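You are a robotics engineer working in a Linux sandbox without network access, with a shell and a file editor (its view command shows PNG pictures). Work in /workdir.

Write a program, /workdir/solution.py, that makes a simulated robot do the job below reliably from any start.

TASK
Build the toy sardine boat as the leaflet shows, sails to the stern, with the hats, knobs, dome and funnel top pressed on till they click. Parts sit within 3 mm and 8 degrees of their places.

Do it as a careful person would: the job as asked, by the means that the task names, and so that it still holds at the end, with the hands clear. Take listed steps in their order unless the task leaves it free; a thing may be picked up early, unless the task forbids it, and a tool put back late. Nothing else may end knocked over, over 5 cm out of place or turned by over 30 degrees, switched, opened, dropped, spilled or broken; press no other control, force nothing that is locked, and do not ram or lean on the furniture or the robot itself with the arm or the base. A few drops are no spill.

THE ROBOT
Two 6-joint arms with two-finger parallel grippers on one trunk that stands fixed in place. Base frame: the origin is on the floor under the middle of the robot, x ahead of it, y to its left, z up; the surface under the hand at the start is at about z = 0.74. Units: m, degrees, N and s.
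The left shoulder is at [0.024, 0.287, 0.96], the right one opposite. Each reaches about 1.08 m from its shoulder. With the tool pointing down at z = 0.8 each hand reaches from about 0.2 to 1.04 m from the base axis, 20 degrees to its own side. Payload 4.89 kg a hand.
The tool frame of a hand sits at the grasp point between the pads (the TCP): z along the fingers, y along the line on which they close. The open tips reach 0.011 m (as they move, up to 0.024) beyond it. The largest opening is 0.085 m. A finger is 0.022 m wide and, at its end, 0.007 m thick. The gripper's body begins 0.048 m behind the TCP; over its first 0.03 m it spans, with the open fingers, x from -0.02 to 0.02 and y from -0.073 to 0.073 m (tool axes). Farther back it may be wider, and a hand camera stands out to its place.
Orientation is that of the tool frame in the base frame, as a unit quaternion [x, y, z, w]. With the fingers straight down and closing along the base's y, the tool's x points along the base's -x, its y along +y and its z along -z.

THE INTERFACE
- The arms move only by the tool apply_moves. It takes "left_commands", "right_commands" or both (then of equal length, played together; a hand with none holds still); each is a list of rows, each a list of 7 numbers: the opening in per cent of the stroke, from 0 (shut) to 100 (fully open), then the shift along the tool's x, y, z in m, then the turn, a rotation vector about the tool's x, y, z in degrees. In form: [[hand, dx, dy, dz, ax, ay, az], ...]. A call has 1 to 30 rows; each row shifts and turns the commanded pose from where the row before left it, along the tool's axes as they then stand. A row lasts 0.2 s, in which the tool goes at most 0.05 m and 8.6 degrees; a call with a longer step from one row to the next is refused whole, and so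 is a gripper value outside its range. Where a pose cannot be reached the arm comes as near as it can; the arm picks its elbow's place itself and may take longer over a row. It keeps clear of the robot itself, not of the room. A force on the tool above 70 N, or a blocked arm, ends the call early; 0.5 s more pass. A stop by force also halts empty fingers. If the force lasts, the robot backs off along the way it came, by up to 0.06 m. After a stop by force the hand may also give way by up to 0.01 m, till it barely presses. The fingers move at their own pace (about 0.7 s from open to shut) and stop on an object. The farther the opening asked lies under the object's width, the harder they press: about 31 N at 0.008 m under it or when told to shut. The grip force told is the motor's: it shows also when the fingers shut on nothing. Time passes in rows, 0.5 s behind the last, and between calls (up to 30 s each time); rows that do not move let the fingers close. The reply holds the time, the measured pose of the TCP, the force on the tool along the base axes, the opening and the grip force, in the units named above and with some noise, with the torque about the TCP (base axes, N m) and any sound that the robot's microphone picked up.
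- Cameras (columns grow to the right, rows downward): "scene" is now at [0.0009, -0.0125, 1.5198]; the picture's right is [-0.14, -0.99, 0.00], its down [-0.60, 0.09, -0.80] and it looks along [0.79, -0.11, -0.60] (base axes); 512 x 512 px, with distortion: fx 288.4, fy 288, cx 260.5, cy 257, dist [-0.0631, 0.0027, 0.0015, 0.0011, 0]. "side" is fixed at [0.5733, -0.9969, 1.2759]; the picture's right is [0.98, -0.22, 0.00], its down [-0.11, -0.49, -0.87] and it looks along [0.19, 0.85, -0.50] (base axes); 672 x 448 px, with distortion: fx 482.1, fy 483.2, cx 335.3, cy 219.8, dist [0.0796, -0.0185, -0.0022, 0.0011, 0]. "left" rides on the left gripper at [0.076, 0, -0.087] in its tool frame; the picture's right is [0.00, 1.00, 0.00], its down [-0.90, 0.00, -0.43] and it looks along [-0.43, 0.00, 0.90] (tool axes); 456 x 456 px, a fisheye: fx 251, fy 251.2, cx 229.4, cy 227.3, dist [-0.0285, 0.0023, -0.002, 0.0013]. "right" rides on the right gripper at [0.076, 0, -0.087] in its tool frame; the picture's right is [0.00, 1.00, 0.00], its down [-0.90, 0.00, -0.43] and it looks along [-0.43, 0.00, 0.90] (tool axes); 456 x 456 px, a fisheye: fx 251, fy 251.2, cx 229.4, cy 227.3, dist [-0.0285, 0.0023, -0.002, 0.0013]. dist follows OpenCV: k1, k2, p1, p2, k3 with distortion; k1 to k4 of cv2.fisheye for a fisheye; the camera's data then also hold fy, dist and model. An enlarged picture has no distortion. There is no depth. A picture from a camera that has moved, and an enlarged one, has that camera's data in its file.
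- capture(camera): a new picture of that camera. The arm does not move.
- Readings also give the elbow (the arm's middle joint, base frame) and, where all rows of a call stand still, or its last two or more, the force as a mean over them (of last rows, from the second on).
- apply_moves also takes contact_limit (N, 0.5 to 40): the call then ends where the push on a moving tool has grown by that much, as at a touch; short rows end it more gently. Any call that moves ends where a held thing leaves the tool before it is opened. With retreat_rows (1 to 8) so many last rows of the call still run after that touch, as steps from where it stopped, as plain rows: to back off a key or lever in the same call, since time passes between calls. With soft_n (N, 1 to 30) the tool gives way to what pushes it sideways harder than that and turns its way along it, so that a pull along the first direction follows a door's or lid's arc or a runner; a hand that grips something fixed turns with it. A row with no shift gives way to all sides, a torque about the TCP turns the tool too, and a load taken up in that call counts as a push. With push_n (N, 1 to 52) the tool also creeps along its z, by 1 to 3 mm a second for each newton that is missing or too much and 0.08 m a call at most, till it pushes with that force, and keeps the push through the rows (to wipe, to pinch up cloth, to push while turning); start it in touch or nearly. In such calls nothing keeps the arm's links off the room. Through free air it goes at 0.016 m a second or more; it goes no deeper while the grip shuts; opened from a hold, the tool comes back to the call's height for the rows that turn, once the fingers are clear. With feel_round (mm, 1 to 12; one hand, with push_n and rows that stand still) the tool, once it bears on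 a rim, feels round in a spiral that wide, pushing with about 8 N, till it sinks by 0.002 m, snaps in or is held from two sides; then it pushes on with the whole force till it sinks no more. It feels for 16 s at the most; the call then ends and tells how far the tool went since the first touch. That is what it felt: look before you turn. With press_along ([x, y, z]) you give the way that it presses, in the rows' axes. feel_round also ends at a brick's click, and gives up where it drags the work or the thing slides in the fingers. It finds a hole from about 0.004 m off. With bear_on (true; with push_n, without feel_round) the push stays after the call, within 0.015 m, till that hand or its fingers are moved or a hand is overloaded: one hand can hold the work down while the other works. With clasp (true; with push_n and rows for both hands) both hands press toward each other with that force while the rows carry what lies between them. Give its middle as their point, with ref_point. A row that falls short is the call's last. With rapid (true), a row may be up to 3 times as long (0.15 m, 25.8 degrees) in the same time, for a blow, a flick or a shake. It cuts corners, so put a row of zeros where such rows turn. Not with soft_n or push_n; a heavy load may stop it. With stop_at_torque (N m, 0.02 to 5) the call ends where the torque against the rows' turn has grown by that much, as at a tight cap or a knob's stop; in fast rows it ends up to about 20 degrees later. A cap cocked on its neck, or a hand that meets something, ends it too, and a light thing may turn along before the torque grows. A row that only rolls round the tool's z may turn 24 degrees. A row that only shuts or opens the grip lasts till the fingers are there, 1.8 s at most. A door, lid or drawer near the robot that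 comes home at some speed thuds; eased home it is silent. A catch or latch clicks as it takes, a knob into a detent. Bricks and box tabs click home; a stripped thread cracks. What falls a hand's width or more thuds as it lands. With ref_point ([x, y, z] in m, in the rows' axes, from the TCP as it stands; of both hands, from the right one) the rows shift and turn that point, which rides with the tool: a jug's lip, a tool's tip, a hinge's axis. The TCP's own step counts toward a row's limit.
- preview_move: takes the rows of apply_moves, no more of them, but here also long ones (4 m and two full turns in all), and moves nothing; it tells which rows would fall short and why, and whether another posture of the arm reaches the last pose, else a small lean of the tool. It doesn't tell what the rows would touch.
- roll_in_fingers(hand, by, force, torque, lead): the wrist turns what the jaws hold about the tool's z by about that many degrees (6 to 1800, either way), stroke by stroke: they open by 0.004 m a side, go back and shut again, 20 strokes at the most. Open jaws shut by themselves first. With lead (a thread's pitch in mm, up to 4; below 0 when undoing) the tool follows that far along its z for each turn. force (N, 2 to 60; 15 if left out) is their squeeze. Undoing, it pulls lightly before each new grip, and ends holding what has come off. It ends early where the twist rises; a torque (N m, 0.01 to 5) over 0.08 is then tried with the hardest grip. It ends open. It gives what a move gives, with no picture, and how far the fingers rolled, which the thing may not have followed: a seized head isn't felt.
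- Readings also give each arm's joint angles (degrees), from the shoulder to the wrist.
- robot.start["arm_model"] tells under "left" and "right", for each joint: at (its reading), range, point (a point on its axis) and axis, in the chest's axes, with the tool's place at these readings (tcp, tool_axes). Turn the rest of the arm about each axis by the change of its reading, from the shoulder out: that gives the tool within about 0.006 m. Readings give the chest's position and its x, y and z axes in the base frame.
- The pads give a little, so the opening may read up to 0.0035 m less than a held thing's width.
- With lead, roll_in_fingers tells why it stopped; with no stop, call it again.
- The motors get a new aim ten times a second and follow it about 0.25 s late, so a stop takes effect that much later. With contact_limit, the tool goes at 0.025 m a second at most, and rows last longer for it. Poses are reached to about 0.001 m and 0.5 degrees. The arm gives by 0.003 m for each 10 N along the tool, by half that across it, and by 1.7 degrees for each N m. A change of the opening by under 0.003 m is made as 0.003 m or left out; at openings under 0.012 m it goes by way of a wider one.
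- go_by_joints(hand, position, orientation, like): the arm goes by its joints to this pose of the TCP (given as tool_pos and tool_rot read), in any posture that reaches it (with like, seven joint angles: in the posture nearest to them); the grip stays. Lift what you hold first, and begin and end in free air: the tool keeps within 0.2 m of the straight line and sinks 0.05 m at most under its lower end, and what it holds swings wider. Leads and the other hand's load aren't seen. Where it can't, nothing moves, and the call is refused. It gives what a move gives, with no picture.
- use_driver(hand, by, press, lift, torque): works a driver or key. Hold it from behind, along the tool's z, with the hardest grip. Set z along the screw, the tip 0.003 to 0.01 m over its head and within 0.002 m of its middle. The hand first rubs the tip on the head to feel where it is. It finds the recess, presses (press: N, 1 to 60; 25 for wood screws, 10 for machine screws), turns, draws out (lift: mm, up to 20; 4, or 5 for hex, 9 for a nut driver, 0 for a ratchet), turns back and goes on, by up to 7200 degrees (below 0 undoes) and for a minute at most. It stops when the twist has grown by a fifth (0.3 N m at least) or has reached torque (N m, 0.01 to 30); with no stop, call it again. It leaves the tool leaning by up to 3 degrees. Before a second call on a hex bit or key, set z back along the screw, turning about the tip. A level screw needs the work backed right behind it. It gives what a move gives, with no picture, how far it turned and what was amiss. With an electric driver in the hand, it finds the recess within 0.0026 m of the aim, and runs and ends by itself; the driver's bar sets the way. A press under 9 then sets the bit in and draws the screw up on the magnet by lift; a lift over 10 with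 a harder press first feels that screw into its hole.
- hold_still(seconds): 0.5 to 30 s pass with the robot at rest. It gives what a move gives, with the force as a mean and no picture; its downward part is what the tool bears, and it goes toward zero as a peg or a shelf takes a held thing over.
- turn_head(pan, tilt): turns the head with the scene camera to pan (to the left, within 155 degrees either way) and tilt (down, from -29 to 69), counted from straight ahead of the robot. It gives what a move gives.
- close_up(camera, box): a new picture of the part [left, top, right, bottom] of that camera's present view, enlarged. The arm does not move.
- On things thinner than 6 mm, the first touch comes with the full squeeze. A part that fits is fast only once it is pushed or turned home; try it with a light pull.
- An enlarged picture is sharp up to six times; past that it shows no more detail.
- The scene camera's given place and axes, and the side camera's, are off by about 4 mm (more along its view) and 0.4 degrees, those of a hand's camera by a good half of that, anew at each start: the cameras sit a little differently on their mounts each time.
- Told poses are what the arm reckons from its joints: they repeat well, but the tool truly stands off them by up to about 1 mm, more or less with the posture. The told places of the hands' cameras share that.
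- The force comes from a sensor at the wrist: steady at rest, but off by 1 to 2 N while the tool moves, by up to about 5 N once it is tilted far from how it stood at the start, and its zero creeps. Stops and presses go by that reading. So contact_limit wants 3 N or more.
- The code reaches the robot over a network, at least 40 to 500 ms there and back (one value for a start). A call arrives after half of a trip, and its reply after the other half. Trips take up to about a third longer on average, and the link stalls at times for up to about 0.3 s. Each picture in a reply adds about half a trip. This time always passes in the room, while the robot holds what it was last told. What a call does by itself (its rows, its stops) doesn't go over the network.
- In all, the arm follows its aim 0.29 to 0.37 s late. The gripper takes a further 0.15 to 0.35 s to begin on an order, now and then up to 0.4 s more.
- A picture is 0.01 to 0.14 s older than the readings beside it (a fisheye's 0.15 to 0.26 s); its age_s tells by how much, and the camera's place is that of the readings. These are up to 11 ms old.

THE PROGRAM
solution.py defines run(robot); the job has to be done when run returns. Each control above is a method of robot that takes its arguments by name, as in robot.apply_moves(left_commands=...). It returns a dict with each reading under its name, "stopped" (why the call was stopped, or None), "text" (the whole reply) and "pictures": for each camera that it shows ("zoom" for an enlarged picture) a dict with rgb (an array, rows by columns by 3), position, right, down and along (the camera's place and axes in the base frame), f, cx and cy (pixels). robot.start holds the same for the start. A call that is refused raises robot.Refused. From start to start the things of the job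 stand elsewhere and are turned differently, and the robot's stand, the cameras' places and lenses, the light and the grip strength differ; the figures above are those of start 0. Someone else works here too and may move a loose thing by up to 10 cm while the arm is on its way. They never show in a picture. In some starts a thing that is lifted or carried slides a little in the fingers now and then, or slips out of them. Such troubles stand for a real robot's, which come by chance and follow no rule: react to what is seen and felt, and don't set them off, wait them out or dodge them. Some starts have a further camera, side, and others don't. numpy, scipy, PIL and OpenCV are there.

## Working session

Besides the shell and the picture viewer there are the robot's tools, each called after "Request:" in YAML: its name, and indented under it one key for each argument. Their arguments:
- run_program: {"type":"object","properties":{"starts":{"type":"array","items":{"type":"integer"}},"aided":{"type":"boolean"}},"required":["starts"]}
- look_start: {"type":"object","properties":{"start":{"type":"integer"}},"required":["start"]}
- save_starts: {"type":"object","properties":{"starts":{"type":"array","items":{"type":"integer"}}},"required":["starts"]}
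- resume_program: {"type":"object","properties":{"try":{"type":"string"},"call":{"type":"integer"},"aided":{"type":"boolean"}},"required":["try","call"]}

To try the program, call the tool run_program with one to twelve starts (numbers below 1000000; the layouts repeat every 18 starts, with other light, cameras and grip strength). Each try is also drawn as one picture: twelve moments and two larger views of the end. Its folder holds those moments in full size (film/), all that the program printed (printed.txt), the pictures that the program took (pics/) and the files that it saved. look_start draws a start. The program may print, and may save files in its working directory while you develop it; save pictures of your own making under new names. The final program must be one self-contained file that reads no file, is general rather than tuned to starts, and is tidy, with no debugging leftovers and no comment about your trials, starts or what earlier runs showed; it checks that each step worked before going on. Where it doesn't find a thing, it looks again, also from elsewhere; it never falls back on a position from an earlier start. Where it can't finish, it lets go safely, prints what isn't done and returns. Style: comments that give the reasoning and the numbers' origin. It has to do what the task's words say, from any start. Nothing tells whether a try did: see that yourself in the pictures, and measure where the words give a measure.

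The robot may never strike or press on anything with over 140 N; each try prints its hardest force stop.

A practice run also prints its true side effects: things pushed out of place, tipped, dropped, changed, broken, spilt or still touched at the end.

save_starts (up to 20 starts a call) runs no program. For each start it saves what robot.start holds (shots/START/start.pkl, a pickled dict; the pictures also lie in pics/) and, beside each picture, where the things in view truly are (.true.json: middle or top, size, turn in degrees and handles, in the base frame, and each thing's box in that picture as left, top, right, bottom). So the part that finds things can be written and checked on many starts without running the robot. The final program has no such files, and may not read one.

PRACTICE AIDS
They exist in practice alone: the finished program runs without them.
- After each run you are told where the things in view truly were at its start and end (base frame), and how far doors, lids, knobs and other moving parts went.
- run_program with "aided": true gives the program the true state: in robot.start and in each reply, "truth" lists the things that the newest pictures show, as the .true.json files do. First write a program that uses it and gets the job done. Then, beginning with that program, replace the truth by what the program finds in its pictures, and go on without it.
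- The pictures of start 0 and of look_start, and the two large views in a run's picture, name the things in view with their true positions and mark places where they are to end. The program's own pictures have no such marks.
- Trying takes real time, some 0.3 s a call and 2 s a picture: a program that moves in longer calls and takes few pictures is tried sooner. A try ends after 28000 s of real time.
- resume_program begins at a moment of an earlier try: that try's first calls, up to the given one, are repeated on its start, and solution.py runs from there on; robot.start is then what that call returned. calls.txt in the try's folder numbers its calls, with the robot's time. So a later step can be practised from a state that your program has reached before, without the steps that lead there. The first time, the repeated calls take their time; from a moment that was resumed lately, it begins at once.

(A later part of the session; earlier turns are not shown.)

```bash
cd /workdir; cat src/e_find.py src/f_plan.py
```

```text
# ---------------------------------------------------------------------------
# Finding things by their paint
# ---------------------------------------------------------------------------

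def stitched(tiles, correction=None):
    """One picture from enlarged ones that a camera took without moving."""
    f = np.mean([tile['f'] for tile in tiles])
    corners = [(np.array([[0, 0], tile['rgb'].shape[1::-1]]) - (tile['cx'], tile['cy'])) * f / tile['f'] for tile in tiles]
    low, high = np.min(corners, axis=(0, 1)), np.max(corners, axis=(0, 1))
    size = tuple((high - low).astype(int))
    total, weights = 0, 1e-6
    for tile, (corner, _) in zip(tiles, corners):
        warp = np.column_stack([np.eye(2) * f / tile['f'], corner - low])
        inner = ndimage.distance_transform_cdt(np.pad(np.ones(tile['rgb'].shape[:2]), 1))[1:-1, 1:-1]
        weight = cv2.warpAffine(inner.astype(np.float32) ** 2, warp, size)[..., None]
        total = total + weight * cv2.warpAffine(tile['rgb'], warp, size, flags=cv2.INTER_CUBIC,
                                                borderMode=cv2.BORDER_REPLICATE)
        weights = weights + weight
    rgb = np.where(weights > 0.5, total / weights, np.median(tiles[len(tiles) // 2]['rgb'], axis=(0, 1)))
    return Picture(dict(tiles[0], rgb=np.round(rgb).astype(np.uint8), f=f, fy=f, cx=-low[0], cy=-low[1]), correction)


def silhouette(picture, thing, T, above=0.0):
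    """A window round a thing in a picture, and the pixels in it that its paint and its solids (up from a height) cover."""
    solids = [(apply(T, corners), painted) for corners, _, painted in thing.shape.solids]
    outlines = [(picture.project(P), painted) for P, painted in solids if P[:, 2].max() > above]
    pixels, pad = picture.project(apply(T, thing.shape.corners())), 6 * MM * picture.scale(T[:3, 3]) + 2
    low = np.clip(pixels.min(axis=0) - pad, 0, picture.size - 1).astype(int)
    high = np.clip(pixels.max(axis=0) + pad, low + 1, picture.size).astype(int)
    mask = np.zeros((high - low)[::-1], np.uint8)
    for uv, painted in outlines:
        cv2.fillConvexPoly(mask, cv2.convexHull(np.round((uv - low) * 16).astype(np.int32)), 1 + painted, shift=4)
    return np.s_[low[1]:high[1], low[0]:high[0]], mask == 2, mask > 0


# Hue, chroma and lightness ranges in Lab, once the picture is balanced so that the table top is grey with L = 73.
PAINTS = {'white': ((-180, 180), (0, 17), (55, 101)), 'black': ((-180, 180), (0, 15), (0, 36)),
          'sky': ((-128, -92), (20, 60), (45, 92)), 'blue': ((-90, -60), (24, 80), (10, 62)),
          'teal': ((165, 235), (14, 50), (20, 80)), 'green': ((130, 165), (20, 80), (15, 80)),
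          'red': ((12, 43), (33, 110), (15, 70)), 'orange': ((42, 75), (26, 100), (35, 90)),
          'yellow': ((82, 104), (39, 110), (30, 100)), 'gold': ((78, 104), (30, 90), (25, 90)),
          'wood': ((62, 92), (15, 40), (35, 90))}


def square(middle, half):
    return np.asarray(middle)[:2] + np.array([(-1, -1), (1, -1), (1, 1), (-1, 1)]) * half


def depth_in(outline, P):
    """How far points lie inside a convex outline on the table."""
    sides = ConvexHull(outline).equations
    return -(P[..., :2] @ sides[:, :2].T + sides[:, 2]).max(axis=-1)


def resting(thing, spot, tip, step):
    """The poses of a thing, tipped so, with its middle over a spot; from one to the next its ends move by 2 steps."""
    P = thing.shape.corners() @ tip.T
    period = thing.period if abs(tip[2, 2]) > 0.99 else 360
    yaws = np.arange(0, period or 1, np.degrees(4 * step / np.ptp(P[:, :2], axis=0).max()))
    return [level(*spot, yaw) @ pose(-footing(P), tip) for yaw in yaws]


Floor = collections.namedtuple('Floor', 'z outline')  # a level surface on which things may lie


class Scan:
    """A picture, searched for things that stand within an outline on the table."""

    def __init__(self, picture, outline):
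        self.picture, self.outline = picture, outline
        spans = zip(outline.min(axis=0) - 0.03, outline.max(axis=0) + 0.03)
        self.grid = np.stack(np.meshgrid(*[np.arange(a, b, 2 * MM) for a, b in spans]), axis=-1)
        self.depth = depth_in(outline, self.grid)
        bare = sample(picture.rgb, self.pixels(TABLE))[picture.inside(self.pixels(TABLE)) & (self.depth > 0)]
        balanced = cv2.GaussianBlur(picture.rgb * 0.7 / np.median(bare, axis=0), (0, 0), 1)
        L, a, b = cv2.split(cv2.cvtColor(np.clip(balanced, 0, 1).astype(np.float32), cv2.COLOR_RGB2Lab))
        self.hue, self.chroma, self.lightness = np.degrees(np.arctan2(b, a)), np.hypot(a, b), L
        self.masks = {}

    def pixels(self, z):
        return self.picture.project(np.dstack([self.grid, np.full(self.grid.shape[:2], z)]))

    def brightness(self):
        """The blue channel, in which the warm table is darkest, over its level in the 150 mm around."""
        blue = cv2.GaussianBlur(np.float32(self.picture.rgb[..., 2]), (0, 0), 1)
        shrink = 1 / (8 * MM * self.picture.scale(np.r_[self.grid.mean(axis=(0, 1)), TABLE]))
        around = ndimage.percentile_filter(cv2.resize(blue, None, None, shrink, shrink, cv2.INTER_AREA), 70, 19)
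        return blue / (cv2.resize(around, blue.shape[::-1]) + 1)

    def painted(self, paint):
        if paint not in self.masks:
            hue, chroma, lightness = PAINTS[paint]
            self.masks[paint] = np.float32(((self.hue - hue[0]) % 360 <= hue[1] - hue[0])
                                           & (self.chroma >= chroma[0]) & (self.chroma <= chroma[1])
                                           & (self.lightness >= lightness[0]) & (self.lightness <= lightness[1]))
            if paint == 'white':
                self.masks[paint] *= np.clip((self.brightness() - 1.09) / 0.08, 0, 1)  # the planks' streaks reach 1.1
        return self.masks[paint]

    def table_top(self):
        """The outline of the grey planks, which a painted frame parts from the floor."""
        uv = self.pixels(TABLE)
        grey = (sample(np.float32((self.chroma < 12) & (self.lightness > 40)), uv) > 0.5) & self.picture.inside(uv)
        patches, _ = ndimage.label(ndimage.binary_opening(ndimage.binary_closing(grey), iterations=3))
        P = self.grid[patches == np.bincount(patches[patches > 0]).argmax()]
        return P[ConvexHull(P).vertices]

    def seeds(self, thing, floor, z, count):
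        """The places at height z over a floor with the most of the thing's paint on them and the least around."""
        free = self.painted(thing.paint).copy()
        for other, T in self.picture.screens:
            if other is not thing:
                window, _, covered = silhouette(self.picture, other, T, floor.z + 1 * MM)
                free[window][ndimage.binary_dilation(covered, iterations=3)] = 0
        uv = self.pixels(z)
        plan = sample(free, uv) * self.picture.inside(uv)
        cells = np.ptp(thing.shape.corners()[:, :2], axis=0).min() / (2 * MM)
        merit = ndimage.gaussian_filter(plan, cells / 4) - ndimage.gaussian_filter(plan, cells)
        if not thing.period:  # a round thing makes a spot, not a streak: take off what is lopsided
            xx, yy, xy = (ndimage.gaussian_filter(plan, cells / 3, order) for order in ((0, 2), (2, 0), (1, 1)))
            merit -= (cells / 3) ** 2 * np.hypot(xx - yy, 2 * xy)
        peaks = np.flatnonzero((merit == ndimage.maximum_filter(merit, int(cells))) & (merit > 0.08))
        spots = self.grid.reshape(-1, 2)[peaks[np.argsort(-merit.flat[peaks])]]
        return spots[depth_in(floor.outline, spots) > -0.01][:count]

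    def likeness(self, thing, T):
        """How well the thing's paint fills its outline at T without spilling over it (0 to 1)."""
        window, inner, covered = silhouette(self.picture, thing, T)
        paint, outside = self.painted(thing.paint)[window], ndimage.distance_transform_edt(~covered)
        ring = (outside > 2) & (outside < 2 + 4 * MM * self.picture.scale(T[:3, 3]))
        fill, spill = (paint[mask].sum() / max(1, mask.sum()) for mask in (inner, ring))
        return min(1.0, fill / 0.4) * (1 - spill)  # less than half of a block or of the buoy is painted

    def judged(self, thing, T, spread, reach):
        T, support = refine([self.picture], thing, T, spread, reach=reach)
        return support * self.likeness(thing, T), T

    def candidates(self, thing, count, floor=None, tips=(np.eye(3),)):
        """Poses at which the thing may rest on a floor (else the table), each with a score from 0 to 1."""
        floor = floor or Floor(TABLE, self.outline + 0.02 * unit(self.outline - self.outline.mean(axis=0)))
        P = np.vstack([corners for corners, _, painted in thing.shape.solids if painted]) @ tips[0].T
        size = max(np.ptp((thing.shape.corners() @ tip.T)[:, :2], axis=0).max() for tip in tips)
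        step, lean = max(1.5 * MM, size / 50), 0.01 if len(tips) == 1 else 3
        found = []
        for x, y in self.seeds(thing, floor, floor.z + np.median(P[:, 2]) - P[:, 2].min(), count):
            poses = [T for tip in tips for T in resting(thing, (x, y, floor.z), tip, step)]
            for T in search(self.picture, thing, poses, np.clip(0.6 * size, 0.012, 0.13), step, count=len(tips) + 1):
                found.append(self.judged(thing, T, (5, 5, 0.01, lean, lean, 5), 1.5 * step))
        return sorted((find for find in found if depth_in(floor.outline, find[1][:3, 3]) > -size / 2),
                      key=lambda find: -find[0])


# ---------------------------------------------------------------------------
# Planning grips and routes
# ---------------------------------------------------------------------------

PLAY, RELEASE = 10, 5  # mm by which the jaws are wider than a part when they come to it and when they leave it
HOVER = 10 * MM  # a part waits this far above its peg or socket while the camera checks the two
PARKED = {side: aim(mirror * (0.42, 0.6, 1.0), 0) for side, mirror in MIRROR.items()}  # out of the head's view
PITCHES = (0, -15, 15, -25, 25, -35, 35, -45, 45, 55)
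CRAMPED = {16: 0, 8: 0.3, 4: 1.2, 2: 4}  # the cost of each margin, in the units of a grip's cost
# The arm, its grip, its poses at both ends, the part's pose in the tool frame, how far the jaws turn it, and its goal.
Transfer = collections.namedtuple('Transfer', 'side grip pick put hold twist place')


def headroom(part, grip):
    """How far above its grip the hand looks at a part: the fingertips stay 15 mm over it."""
    return part.shape.corners()[:, 2].max() + (15 - grip.low) * MM


def gape(grip, twist):
    """The opening with which the jaws come to a part; about 0.6 mm more for each degree that it lies askew."""
    return min(STROKE, grip.width + PLAY + 0.6 * abs(twist))


def landing(place, grip):
    """The part's pose in its host's frame when it is let go; a tilted one stands on an edge."""
    return place.seat @ pose(grip.width / 2 * MM * abs(np.sin(np.radians(grip.tilt))) * UP, turn('x', grip.tilt))


@functools.cache
def holds(shape, grip):
    """The tool's poses in a part's frame for this grip, by pitch, at which only the pads touch the part."""
    part = Thing('', shape, None)
    part.T = level(0.8, 0, TABLE + 0.1)
    own, (tips, rest) = Relief([part]), hand_points(round(grip.width + RELEASE))
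    poses = {pitch: grip_pose(grip.heading, pitch, grip.width, grip.low, grip.offset) for pitch in PITCHES}
    return {pitch: G for pitch, G in poses.items()
            if own.clears(apply(part.T @ G, tips), 1, 0.5) and own.clears(apply(part.T @ G, rest), 1, 2)}


def cheapest_first(options, work_out, slack=0.0):
    """Yield (cost, result) in rising order, working out no more of the (least cost, option) pairs than needed."""
    found, order = [], itertools.count()
    for least, option in sorted(options, key=lambda item: item[0]) + [(np.inf, None)]:
        while found and found[0][0] <= least + slack:
            yield heapq.heappop(found)[::2]
        for extra, result in work_out(option) if least < np.inf else ():
            heapq.heappush(found, (least + extra, next(order), result))


def stances(relief, side, part, T, G, opening, lift, leeway=0):
    """Yield (cost, tool pose) for the ways to stand at G on a part at T, or on its like turned about its axis."""
    def strain(q):
        # A stretched elbow, a flat wrist and a wound-up roll leave little scope for corrections.
        return np.exp((JOINT_LOW[2] - q[2]) / 8) + ((q[4] - 90) / 70) ** 4 + 0.6 * (q[5] / 168) ** 2

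    def with_room(tool):
        margin = relief.room(side, tool, opening, leeway)
        return [(CRAMPED[margin], tool)] if margin else []

    tools = [T @ level(0, 0, 0, yaw) @ G for yaw in range(0, 360, part.period or 15)]
    angles = [joints(side, raised(tool, lift), leeway) for tool in tools]
    return cheapest_first([(strain(q), tool) for q, tool in zip(angles, tools) if q is not None], with_room)


def transfers(part, start, place, relief):
    """Yield (cost, transfer) for the ways to take a part from start to a place in one grip."""
    def with_arms(option):
        grip, G, twist = option
        begin, goal = start @ level(0, 0, 0, twist), place.host.T @ landing(place, grip)
        for side in MIRROR:
            pick = next(stances(relief, side, part, begin, G, gape(grip, twist), headroom(part, grip)), None)
            put = pick and next(stances(relief, side, part, goal, G, grip.width + RELEASE, place.depth + HOVER), None)
            if put:
                yield pick[0] + put[0], Transfer(side, grip, pick[1], put[1], inverse(G), twist, place)

    def effort(pitch, G):
        # A camera that looks straight down a mast cannot tell where its foot is.
        slant = np.degrees(np.arccos(unit((G @ MOUNT)[:3, 3])[2]))
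        return abs(pitch) / 18 + max(0, pitch - 30) / 20 + (max(0, 25 - slant) / 5 if part.holder else 0)

    # A box that no grip reaches squarely is gripped askew; the jaws turn it as they shut.
    twists = (0, -15, 15) if part.period == 180 and not place.depth else (0,)
    return cheapest_first([(grip.cost + effort(pitch, G) + abs(twist) / 3, (grip, G, twist))
                           for grip in part.grips for pitch, G in holds(part.shape, grip).items() for twist in twists],
                          with_arms, slack=0.5)


def within_reach(part, relief):
    """Whether any grip takes the part where it stands."""
    return any(any(transfers(part, part.T, Place(BARE_TABLE, part.T @ level(0, 0, 0, yaw), 0), relief))
               for yaw in ((0, -15, 15) if part.period == 180 else (0,)))


def blend(side, A, B):
    """The joint angles on the way from A to B when all joints turn evenly, about 12 mm or 2.5 degrees apart."""
    a, b = joints(side, A, np.inf), joints(side, B, np.inf)
    return np.linspace(a, b, int(max(norm(B[:3, 3] - A[:3, 3]) / 0.012, np.abs(b - a).max() / 2.5)) + 2)


def route(relief, side, A, B, opening, part=None, hold=None):
    """The corner poses of a short free way from A to B, or None. The way straight up from both is taken as free.

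    The hand may carry a part, at the pose `hold` in the tool frame.
    """
    load = [apply(hold, part.shape.edges[::5, :3])] if part else []
    points = np.vstack([P[::2] for P in hand_points(round(opening))] + load)

    def free(P, Q, margin):
        angles = blend(side, P, Q)
        for i in np.argsort(np.arange(len(angles)) % 4, kind='stable'):
            T, arm = posture(side, angles[i])
            if not (relief.clears(apply(T, points), margin) and relief.clears(arm, max(margin, 8))):
                return False
        return True

    def exits(T, margin):
        """Ways out: up as far as needed or as the arm can, then maybe up and back toward the shoulder."""
        back = unit((ARM_BASE * MIRROR[side] - T[:3, 3]) * (1, 1, 0))
        ways = []
        for height in (0, 0.01, 0.02, 0.04, 0.06, 0.09, 0.12, 0.16, 0.2, 0.25, 0.3):
            top = raised(T, height)
            if height and joints(side, top, 3) is None:
                break
            for away, up in ((0, 0), (0.06, 0.04), (0.12, 0.1), (0.2, 0.05)):
                out = shifted(top, away * back + up * UP)
                if joints(side, out, 3) is not None and free(top, out, margin):
                    ways.append((height + 1.5 * away + up, top, out))
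        return ways

    for margin in (16, 8, 4, 2):
        pairs = itertools.product(exits(A, margin), exits(B, margin))
        for a, b in sorted(pairs, key=lambda pair: pair[0][0] + pair[1][0]):
            if free(a[2], b[2], margin):
                return [a[1], a[2], b[2], b[1], B]
    return None


def first_free(part, ways, relief):
    """The first of the (cost, transfer) pairs for which both routes are free; (inf, None) if there is none."""
    for cost, way in itertools.islice(ways, 8):
        above, over = raised(way.pick, headroom(part, way.grip)), raised(way.put, way.place.depth + HOVER)
        if (route(relief, way.side, above, over, way.grip.width, part, way.hold)
                and route(relief, way.side, PARKED[way.side], above, gape(way.grip, way.twist))):
            return cost, way
    return np.inf, None


def direct(part, start, place, relief):
    return first_free(part, transfers(part, start, place, relief), relief)


# ---------------------------------------------------------------------------
# Planning to stand a fallen part up
# ---------------------------------------------------------------------------

LEANS = (-58, 45)  # the pitches between which the gripper's body and the camera keep off the table


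def fallen_holds(part):
    """Yield (grip, tool pose) for the ways to take a part as it lies, across its widest section."""
    P = part.shape.corners() / MM
    radii = norm(P[:, :2])
    if part.holder:
        waist, spans = P[:, 2].max() - 10, [(part.T[:3, 0], 10)]  # the masthead
    elif part.period:
        waist, spans = P[:, 2].max() / 2, [(part.T[:3, i], np.ptp(P[:, i])) for i in (0, 1)]
    else:
        waist = middle_of(P[radii > radii.max() - 0.1])[2]
        level_axes = [turn('z', a)[0] for a in range(0, 180, 45)] if tilt_of(part.T) > 170 else [UP]
        spans = [(unit(np.cross(part.T[:3, 2], axis)), 2 * radii.max()) for axis in level_axes]
    own = Relief([part])
    for (axis, width), sign in itertools.product(spans, (1, -1)):
        if abs(axis[2]) > 0.3:
            continue
        grip, x = Grip(0, 0, width, waist), unit(np.cross(UP, sign * axis))
        upon = pose(apply(part.T, (0, 0, waist * MM)), np.column_stack([x, sign * axis, np.cross(x, sign * axis)]))
        tips, rest = hand_points(round(gape(grip, 0)))
        # The part's axis may lie anywhere across the 22 mm of the pads, and 3 or 7 mm in from their tips.
        for pitch, across, depth in itertools.product((*LEANS, -45, -30, -15, 0, 15, 30), (-7, -3.5, 0, 3.5, 7), (3, 7)):
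            tool = upon @ pose(R=turn('y', -pitch)) @ pose(np.array([across, 0, depth - tip_reach(width)]) * MM)
            if own.clears(apply(tool, tips), 1, 0.5) and own.clears(apply(tool, rest), 1, 2):
                yield grip._replace(cost=(abs(across) + 7 - depth) / 10), tool


def set_downs(part, hold, width):
    """Yield (cost, pitch, drop, tilt) for the ways to set a held part down on the table, standing if it can."""
    P = part.shape.corners()
    # A part falls back onto its base while its middle is inside the base's edge.
    topple = np.degrees(np.arctan2(np.ptp(P[:, :2], axis=0).min(), 0.9 * np.ptp(P[:, 2])))
    square_on = np.degrees(np.arctan2(-hold[0, 2], -hold[2, 2]))  # the pitch at which it would be upright
    for tilt in (*range(0, int(topple) + 10, 5), 90):
        pitch = square_on - np.sign(square_on) * tilt
        if LEANS[0] <= pitch <= LEANS[1] + 1:
            tool = aim((0, 0, 0), 0, pitch)
            lowest = apply(tool, np.array(finger_solids(width)[0]) * MM)[:, 2].min() - 1.5 * MM
            drop = max(0, apply(tool @ hold, P)[:, 2].min() - lowest)
            if drop < 10 * MM:
                yield drop / (3 * MM) + (20 if tilt == 90 else tilt / 10 + max(0, tilt + 15 - topple) / 2), pitch, drop, tilt


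def table_places(part, hold, pitch, tilt, spots):
    """The places on the table for a part that is held so. One left lying has its top toward the robot, handy to grip."""
    for (x, y), heading in itertools.product(spots, (0, 30, -30, 60, -60, 90, -90, 120, -120, 150, -150)):
        T = aim((0, 0, 0), heading, pitch) @ hold
        if tilt < 90 or T[0, 2] < -0.8:
            yield Place(BARE_TABLE, shifted(T, (x, y, TABLE) - footing(apply(T, part.shape.corners()))), 0)


def rightings(part, spots, sockets, relief):
    """Yield (cost, transfer) for the ways to take a fallen part to one of the sockets, or else to one of the spots."""
    @functools.cache
    def takes(side, index):
        grip, tool = grips[index]
        return (joints(side, raised(tool, headroom(part, grip))) is not None
                and relief.room(side, tool, gape(grip, 0)))

    def with_arms(option):
        index, pitch, drop, tilt = option
        grip, tool = grips[index]
        hold = inverse(tool) @ part.T
        for side in (side for side in MIRROR if takes(side, index)):
            for place in sockets or table_places(part, hold, pitch, tilt, spots):
                put = raised(place.host.T @ place.seat, drop) @ inverse(hold)
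                margin = (joints(side, raised(put, place.depth + HOVER)) is not None
                          and relief.room(side, put, grip.width + RELEASE))
                if margin:
                    yield CRAMPED[margin] + CRAMPED[takes(side, index)], Transfer(side, grip, tool, put, hold, 0, place)
                    break

    grips = list(fallen_holds(part))
    return cheapest_first([(grip.cost + cost, (index, *how)) for index, (grip, tool) in enumerate(grips) for cost, *how
                           in ([(0, 0, 0, 0)] if sockets else set_downs(part, inverse(tool) @ part.T, grip.width))],
                          with_arms, slack=0.5)
```

```bash
cd /workdir; cat src/g_arm.py src/h_bench.py
```

```text
# ---------------------------------------------------------------------------
# An arm with its camera
# ---------------------------------------------------------------------------

GIVE = np.array([0.2, 0.2, 0.45]) * MM  # how far the outstretched arm gives per newton along the tool's axes


class Setback(Exception):
    """A step did not go as it should have."""


def pad_lines(opening):
    """The edges of the two pads that face the hand's camera, in the tool frame."""
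    shape, tip, facing = Shape(0.8), tip_reach(opening), unit(np.array([1.0, 0, -1]))
    lines = [((11, 1.49, -34), (11, 1.49, -5)), ((11, 6.59, -34), (11, 6.59, -5)), ((-11, 0, -34), (-11, 0, -5)),
             ((11, 2, -37.45), (11, 6.5, -37.45)), ((10.5, 2, -3.07), (10.5, 6.5, -3.07)), ((-6, 0, 0), (6, 0, 0))]
    for side, ends in itertools.product((-1, 1), lines):
        shape.line(*[(x, side * (opening / 2 + y), tip + z) for x, y, z in ends], facing, facing)
    return Thing('pads', shape, None)


@functools.cache
def fingers(opening):
    shape = Shape()
    for corners in finger_solids(opening) + [PALM]:
        shape.solid(corners)
    return Thing('fingers', shape, None)


class Arm:
    def __init__(self, robot, side):
        self.robot, self.side = robot, side
        self.bias, self.correction = np.zeros(3), np.eye(4)
        self.clicked = False  # whether a click was heard since this was last cleared
        self.read(robot.start)
        self.aimed, self.jaws = self.T, self.opening  # what it was last told
        self.lens = Picture(robot.capture(camera=side)['pictures'][side])
        self.part = self.grip = self.hold = None  # what it carries, how, and the pose of that in the tool frame

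    def read(self, reply):
        side = self.side
        self.T = pose(reply[side + '_tool_pos'] + self.bias, Rotation.from_quat(reply[side + '_tool_rot']).as_matrix())
        self.opening, self.force = reply[side + '_opening'] / MM, np.array(reply[side + '_ft_force'])
        self.clicked = self.clicked or any(word in str(reply.get('heard')) for word in ('snap', 'click'))

    def follow(self, path, **options):
        """Play a row for each pose of the path; tell why it was stopped, if it was."""
        percent = float(np.clip(self.jaws / STROKE * 100 + 0.5, 0, 100)) if self.jaws else 0.0
        for i in range(0, len(path), 30):
            rows = []
            for T in path[i:i + 30]:
                step, self.aimed = gap(np.eye(4), inverse(self.aimed) @ T), T
                rows.append([percent, *step[:3].tolist(), *np.degrees(step[3:]).tolist()])
            reply = self.robot.apply_moves(**{self.side + '_commands': rows}, **options)
            self.read(reply)
            if reply['stopped']:
                self.aimed = self.T
            if self.part:
                self.part.T = self.T @ self.hold
                if self.opening < self.grip.width - 4:  # the pads give by 3.5 mm at most
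                    raise Setback(f'the {self.part.name} has slipped')
            if reply['stopped']:
                return reply['stopped']
        return None

    def resync(self):
        """In free air the tool stands on the grid point nearest to its aim; any more than that is the aim's drift."""
        off, grid = gap(self.aimed, self.T), np.repeat([0.5 * MM, np.radians(0.25)], 3)
        self.aimed = nudged(self.aimed, off - np.clip(off, -grid, grid))

    def go(self, path):
        stopped = self.follow(path + path[-1:] * 2)
        if stopped or norm(self.T[:3, 3] - path[-1][:3, 3]) > 0.01:
            self.aimed = self.T
            raise Setback(f'the {self.side} arm did not get through ({stopped})')
        self.resync()

    def settle(self, T):
        """Make a short move in free air to the grid point nearest to T."""
        for _ in range(3):
            off = np.abs(gap(self.T, T))
            if off[:3].max() < 0.6 * MM and off[3:].max() < np.radians(0.35):
                break
            self.go(straight(self.aimed, T, 0.02, 4))

    def travel(self, corners):
        path = [self.aimed]
        for T in corners:
            if norm(gap(path[-1], T)) > 1e-6:
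                for q in blend(self.side, path[-1], T)[:0:-3][::-1]:
                    path += straight(path[-1], posture(self.side, q)[0], 0.048, 8.4)
                path.append(T)  # twice, since the arm lags and would cut the corner
        self.go(path[1:-1] or path)

    def press(self, zero, forces, sink):
        """Press straight down, harder step by step and with no side force, till a click or `sink` deeper."""
        give, floor = self.T[:3, :3] @ np.diag(GIVE) @ self.T[:3, :3].T, self.T[2, 3] - sink
        for force in forces:
            if self.clicked or self.T[2, 3] < floor:
                break
            goal = shifted(self.aimed, give @ (self.force - zero - force * UP))
            self.follow(straight(self.aimed, goal, 2 * MM) + [goal])
        self.follow(straight(self.aimed, self.T, 4 * MM) + [self.T] * 2)

    def set_jaws(self, opening):
        self.jaws = min(STROKE, opening)
        return self.follow([self.aimed] * 2)

    def screens(self, things, T=None):
        T = self.T if T is None else T
        return [(fingers(round(self.opening)), T)] + [(thing, thing.T) for thing in things]

    def view(self, things, T=None):
        """The camera's whole view from a tool pose, to reckon what it would show."""
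        self.lens.T = (self.T if T is None else T) @ MOUNT @ self.correction
        self.lens.screens = self.screens(things, T)
        return self.lens

    def close_up(self, points):
        view = self.view([])
        uv = np.clip(view.project(points), 0, view.size)
        half = np.clip(np.ptp(uv, axis=0).max() / 2 + 6, 38, 200)  # 38 px: enlarged six times
        data = self.robot.close_up(camera=self.side, box=view.box(middle_of(uv), half))['pictures']['zoom']
        # The picture tells the tool's pose too, without the readings' steady offset.
        tool = Picture(data).told @ inverse(MOUNT)
        offset = tool[:3, 3] - self.T[:3, 3]
        self.bias, self.aimed, self.T = self.bias + offset, shifted(self.aimed, offset), tool
        return data

    def look(self, points, things):
        picture = Picture(self.close_up(points), self.correction)
        picture.screens = self.screens(things)
        return picture

    def calibrate(self):
        """Find how the camera truly sits on the hand, from where it shows the open pads."""
        pads = pad_lines(self.opening)
        P = pads.shape.edges[:, :3]
        picture = stitched([self.close_up(apply(self.T, P[side * P[:, 1] > 0] * 1.15)) for side in (-1, 1)])
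        self.correction, support = mount_error(picture, pads, self.T)
        return support


def mount_error(picture, thing, T, spread=(3, 3, 3, 0.35, 0.35, 0.35), reach=10 * MM):
    """The correction of a camera's told pose under which it shows the thing at T, and the support for it."""
    axes, eye = picture.T[:3, :3], picture.T[:3, 3]
    sight = unit(T[:3, 3] - eye)
    poses = [shifted(T, k * reach / 4 * sight) for k in range(-3, 4)]
    fits = [refine([picture], thing, T, spread, axes, eye, reach / 10, begin)
            for begin in search(picture, thing, poses, reach, reach / 20, axes.T[:2], count=4)]
    seen, support = max(fits, key=lambda fit: fit[1], default=(T, 0.0))
    return inverse(picture.told) @ T @ inverse(seen) @ picture.T, support


# ---------------------------------------------------------------------------
# What is where
# ---------------------------------------------------------------------------

SURE, LIKELY = 0.55, 0.3  # scores of a find: no second look is needed; it is worth going there
SEEN = 0.45  # the share of a thing's edges that must show where a fit puts them


class Bench:
    """The robot, and what it knows of the things before it."""

    def __init__(self, robot):
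        self.robot = robot
        self.arms = {side: Arm(robot, side) for side in MIRROR}
        self.hull, self.leaflet = Thing('hull', HULL, 'wood', 360), Thing('leaflet', LEAFLET, None)
        self.parts = kit(self.hull)
        self.sails = [part for part in self.parts if part.holder]
        self.head_correction = None
        self.top = None  # the outline of the table top

    def things(self, *left_out):
        everything = [self.hull, self.leaflet, *self.parts, *(sail.holder for sail in self.sails)]
        return [thing for thing in everything if thing.T is not None and thing not in left_out]

    def held(self):
        return [arm.part for arm in self.arms.values() if arm.part]

    def loose(self):
        return [part for part in self.parts if not part.placed and part not in self.held()]

    def aboard(self):
        return [part for part in self.parts if part.placed]

    def boat(self):
        """The hull with what it carries so far, as one thing to look for."""
        # Parts sit within 0.5 mm of their seats, but a mast may lean by a degree.
        riders = [(p.shape, inverse(self.hull.T) @ p.T, p not in self.sails and p.place.host not in self.sails)
                  for p in self.aboard()]
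        boat = Thing('boat', HULL.carrying(riders), 'wood', 360)
        boat.T = self.hull.T
        return boat

    def set_hull(self, T):
        for part in self.aboard():
            part.T = T @ inverse(self.hull.T) @ part.T
        self.hull.T = T

    def travel(self, arm, goal):
        """Take one arm to a pose, with the other one parked."""
        if goal is not PARKED[arm.side]:
            self.park(*(other for other in self.arms.values() if other is not arm))
        way = route(Relief(self.things(arm.part)), arm.side, arm.aimed, goal, arm.jaws or arm.opening, arm.part, arm.hold)
        if way is None:
            raise Setback(f'the {arm.side} arm has no free way')
        arm.travel(way)

    def park(self, *arms):
        for arm in arms:
            if norm(arm.aimed[:3, 3] - PARKED[arm.side][:3, 3]) > 0.01:
                self.travel(arm, PARKED[arm.side])

    def calibrate(self):
        for arm in self.arms.values():
            arm.jaws = STROKE
            for heading in (0, 40, -40):
                self.travel(arm, PARKED[arm.side] @ level(0, 0, 0, heading) if heading else PARKED[arm.side])
                if arm.calibrate() > 0.75:
                    break
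            else:
                raise Setback(f"the {arm.side} hand's camera does not show its pads clearly")

    def look_down(self, point, height, extent):
        """A picture of a square of the table from the hand nearest to it, or None if neither gets there."""
        corners = point + extent / 2 * np.array([(1, 1, 0), (1, -1, 0), (-1, 1, 0), (-1, -1, 0)])
        for arm in sorted(self.arms.values(), key=lambda arm: norm(ARM_BASE * MIRROR[arm.side] - point)):
            for back, pitch, heading in itertools.product((0.05, 0.12, 0.2), (0, 15), (0, 30, -30)):
                T = aim(point + (-back - 0.12, 0, height), heading, pitch)
                if not arm.part and joints(arm.side, T) is not None and Relief(self.things()).room(arm.side, T, STROKE):
                    arm.jaws = STROKE
                    self.travel(arm, T)
                    return arm, corners
        return None, corners

    def sight_hull(self, pictures, spread, reach):
        for picture in pictures:
            picture.screens = [item for item in picture.screens if item[0] not in (self.hull, *self.aboard())]
        T, support = locate(pictures, self.boat(), spread, reach, (-2, -1, 0, 1, 2))
        if support < SEEN:
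            raise Setback('the hull is not where it was')
        self.set_hull(T)
        for picture in pictures:
            picture.screens += [(thing, thing.T) for thing in (self.hull, *self.aboard())]

    def overview(self):
        """Find the hull and the leaflet; give the head's enlarged picture of the table round them."""
        self.park(*self.arms.values())
        boat = self.boat() if self.aboard() else self.hull
        for pan in (0, 25, -25):
            self.robot.turn_head(pan=pan, tilt=42)
            wide = Picture(self.robot.capture(camera='scene')['pictures']['scene'], self.head_correction)
            for _, T in Scan(wide, square((0.85, 0), (0.3, 0.6))).candidates(boat, 2)[:3:2]:
                tiles = []
                for y in (0.48, 0.16, -0.16, -0.48):
                    point = np.array([0.83, T[1, 3] + y, TABLE])
                    uv, half = wide.project(point), max(43, 0.21 * wide.scale(point))
                    box = np.clip(np.r_[uv - half, uv + half], 0, wide.size[0]).round().astype(int).tolist()
                    tiles.append(self.robot.close_up(camera='scene', box=box)['pictures']['zoom'])
                picture = stitched(tiles, self.head_correction)
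                found = Scan(picture, square(T[:2, 3], 0.25)).candidates(boat, 1)
                if found and found[0][0] > LIKELY:
                    self.set_hull(found[0][1])
                    self.find_leaflet(wide)
                    return picture
        raise Setback('the hull is not to be seen')

    def find_leaflet(self, wide):
        x, y = self.hull.T[:2, 3]
        poses = [level(x + 0.2, y, TABLE, yaw) for yaw in range(-28, 29, 4)]
        T, support = max((refine([wide], self.leaflet, T, (10, 10, 0.01, 0.01, 0.01, 3), reach=10 * MM)
                          for T in search(wide, self.leaflet, poses, 0.3, 0.008)), key=lambda fit: fit[1])
        self.leaflet.T = T if support > SURE else None

    def find_sails(self, scan, scores):
        """Find the holders, and tell by the outline above each which sail it holds and which way that points."""
        picture, finds = scan.picture, []
        for score, T in scan.candidates(self.sails[0].holder, 4):
            for sail, yaw in itertools.product(self.sails, (0, 180)):
                stand = T @ level(0, 0, 0, yaw)
                if score > 0.7 * LIKELY and sail in self.loose():
                    upright = raised(stand, PLATE)
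                    seen, support = refine([picture], sail, upright, (0.5, 0.5, 0.3, 1.5, 1.5, 2), reach=5 * MM)
                    finds.append((min(support, 1.5 * score), support, sail, stand, seen))
            if score > LIKELY:
                for sail in self.sails:  # an empty holder is still in the way
                    if sail not in self.loose() and norm(sail.holder.T[:3, 3] - T[:3, 3]) < 0.05:
                        sail.holder.T = T
        for score, _, sail, stand, seen in sorted(finds, key=lambda find: -find[1]):
            others = [s.holder.T for s in self.sails if s is not sail and s.holder.T is not None]
            if sail.T is None and score > LIKELY and all(norm(T[:3, 3] - stand[:3, 3]) > 0.05 for T in others):
                sail.T, sail.holder.T, scores[sail] = seen, stand, score

    def find_parts(self, picture, scores):
        """Look in a picture for the loose parts that are not yet sure; the best matches claim their places first."""
        scan = Scan(picture, self.top)
        unsure = [part for part in self.loose() if scores.get(part, 0) < SURE]
        kept = [item for item in picture.screens if item[0].name == 'fingers']
        picture.screens = kept + [(thing, thing.T) for thing in self.things(*unsure)]
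        if any(sail.T is None for sail in self.sails):
            self.find_sails(scan, scores)
        unsure = [part for part in unsure if not part.holder]
        picture.screens = kept + [(thing, thing.T) for thing in self.things(*unsure)]
        finds = [(score, part, T) for part in unsure for score, T in scan.candidates(part, 4 if part.period else 10)]
        finds += [(scores[part], part, part.T) for part in unsure if part.T is not None]
        for part in unsure:
            part.T = None
        for score, part, T in sorted(finds, key=lambda find: -find[0]):
            if part.T is None and score > LIKELY and Relief(self.things(self.leaflet)).clears(T[None, :3, 3], 4, -1):
                part.T, scores[part] = T, score

    def survey(self):
        """Find everything anew: with the head first, then from above with a hand for what is still in doubt."""
        picture = self.overview()
        for part in self.loose():
            part.T = None
            if part.holder:
                part.holder.T = None
        if self.head_correction is None:
            # The head's camera is off by up to 10 mm on the table; the hull, measured by a hand, sets it right.
            arm, corners = self.look_down(self.hull.T[:3, 3], 0.24, 0.3)
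            halves = [self.hull.shape.corners()[side * self.hull.shape.corners()[:, 0] > -0.05] for side in (-1, 1)]
            self.sight_hull([arm.look(apply(self.hull.T, P), []) for P in halves], (8, 8, 1, 0.2, 0.2, 2), 15 * MM)
            self.head_correction, _ = mount_error(picture, self.hull, self.hull.T, (4, 4, 6, 0.4, 0.4, 0.4), 20 * MM)
            picture.T = picture.told @ self.head_correction
            self.top = Scan(picture, square((0.85, self.hull.T[1, 3]), (0.3, 0.7))).table_top()
        scores = {}
        self.find_parts(picture, scores)
        for y in (0, -0.3, 0.3, -0.5, 0.5):
            if all(scores.get(part, 0) >= (LIKELY if part.holder else SURE) for part in self.loose()):
                break
            point = np.array([0.92, self.hull.T[1, 3] + y, TABLE])
            arm, corners = self.look_down(point, 0.3, 0.34)
            if arm:
                self.find_parts(arm.look(corners, []), scores)
```

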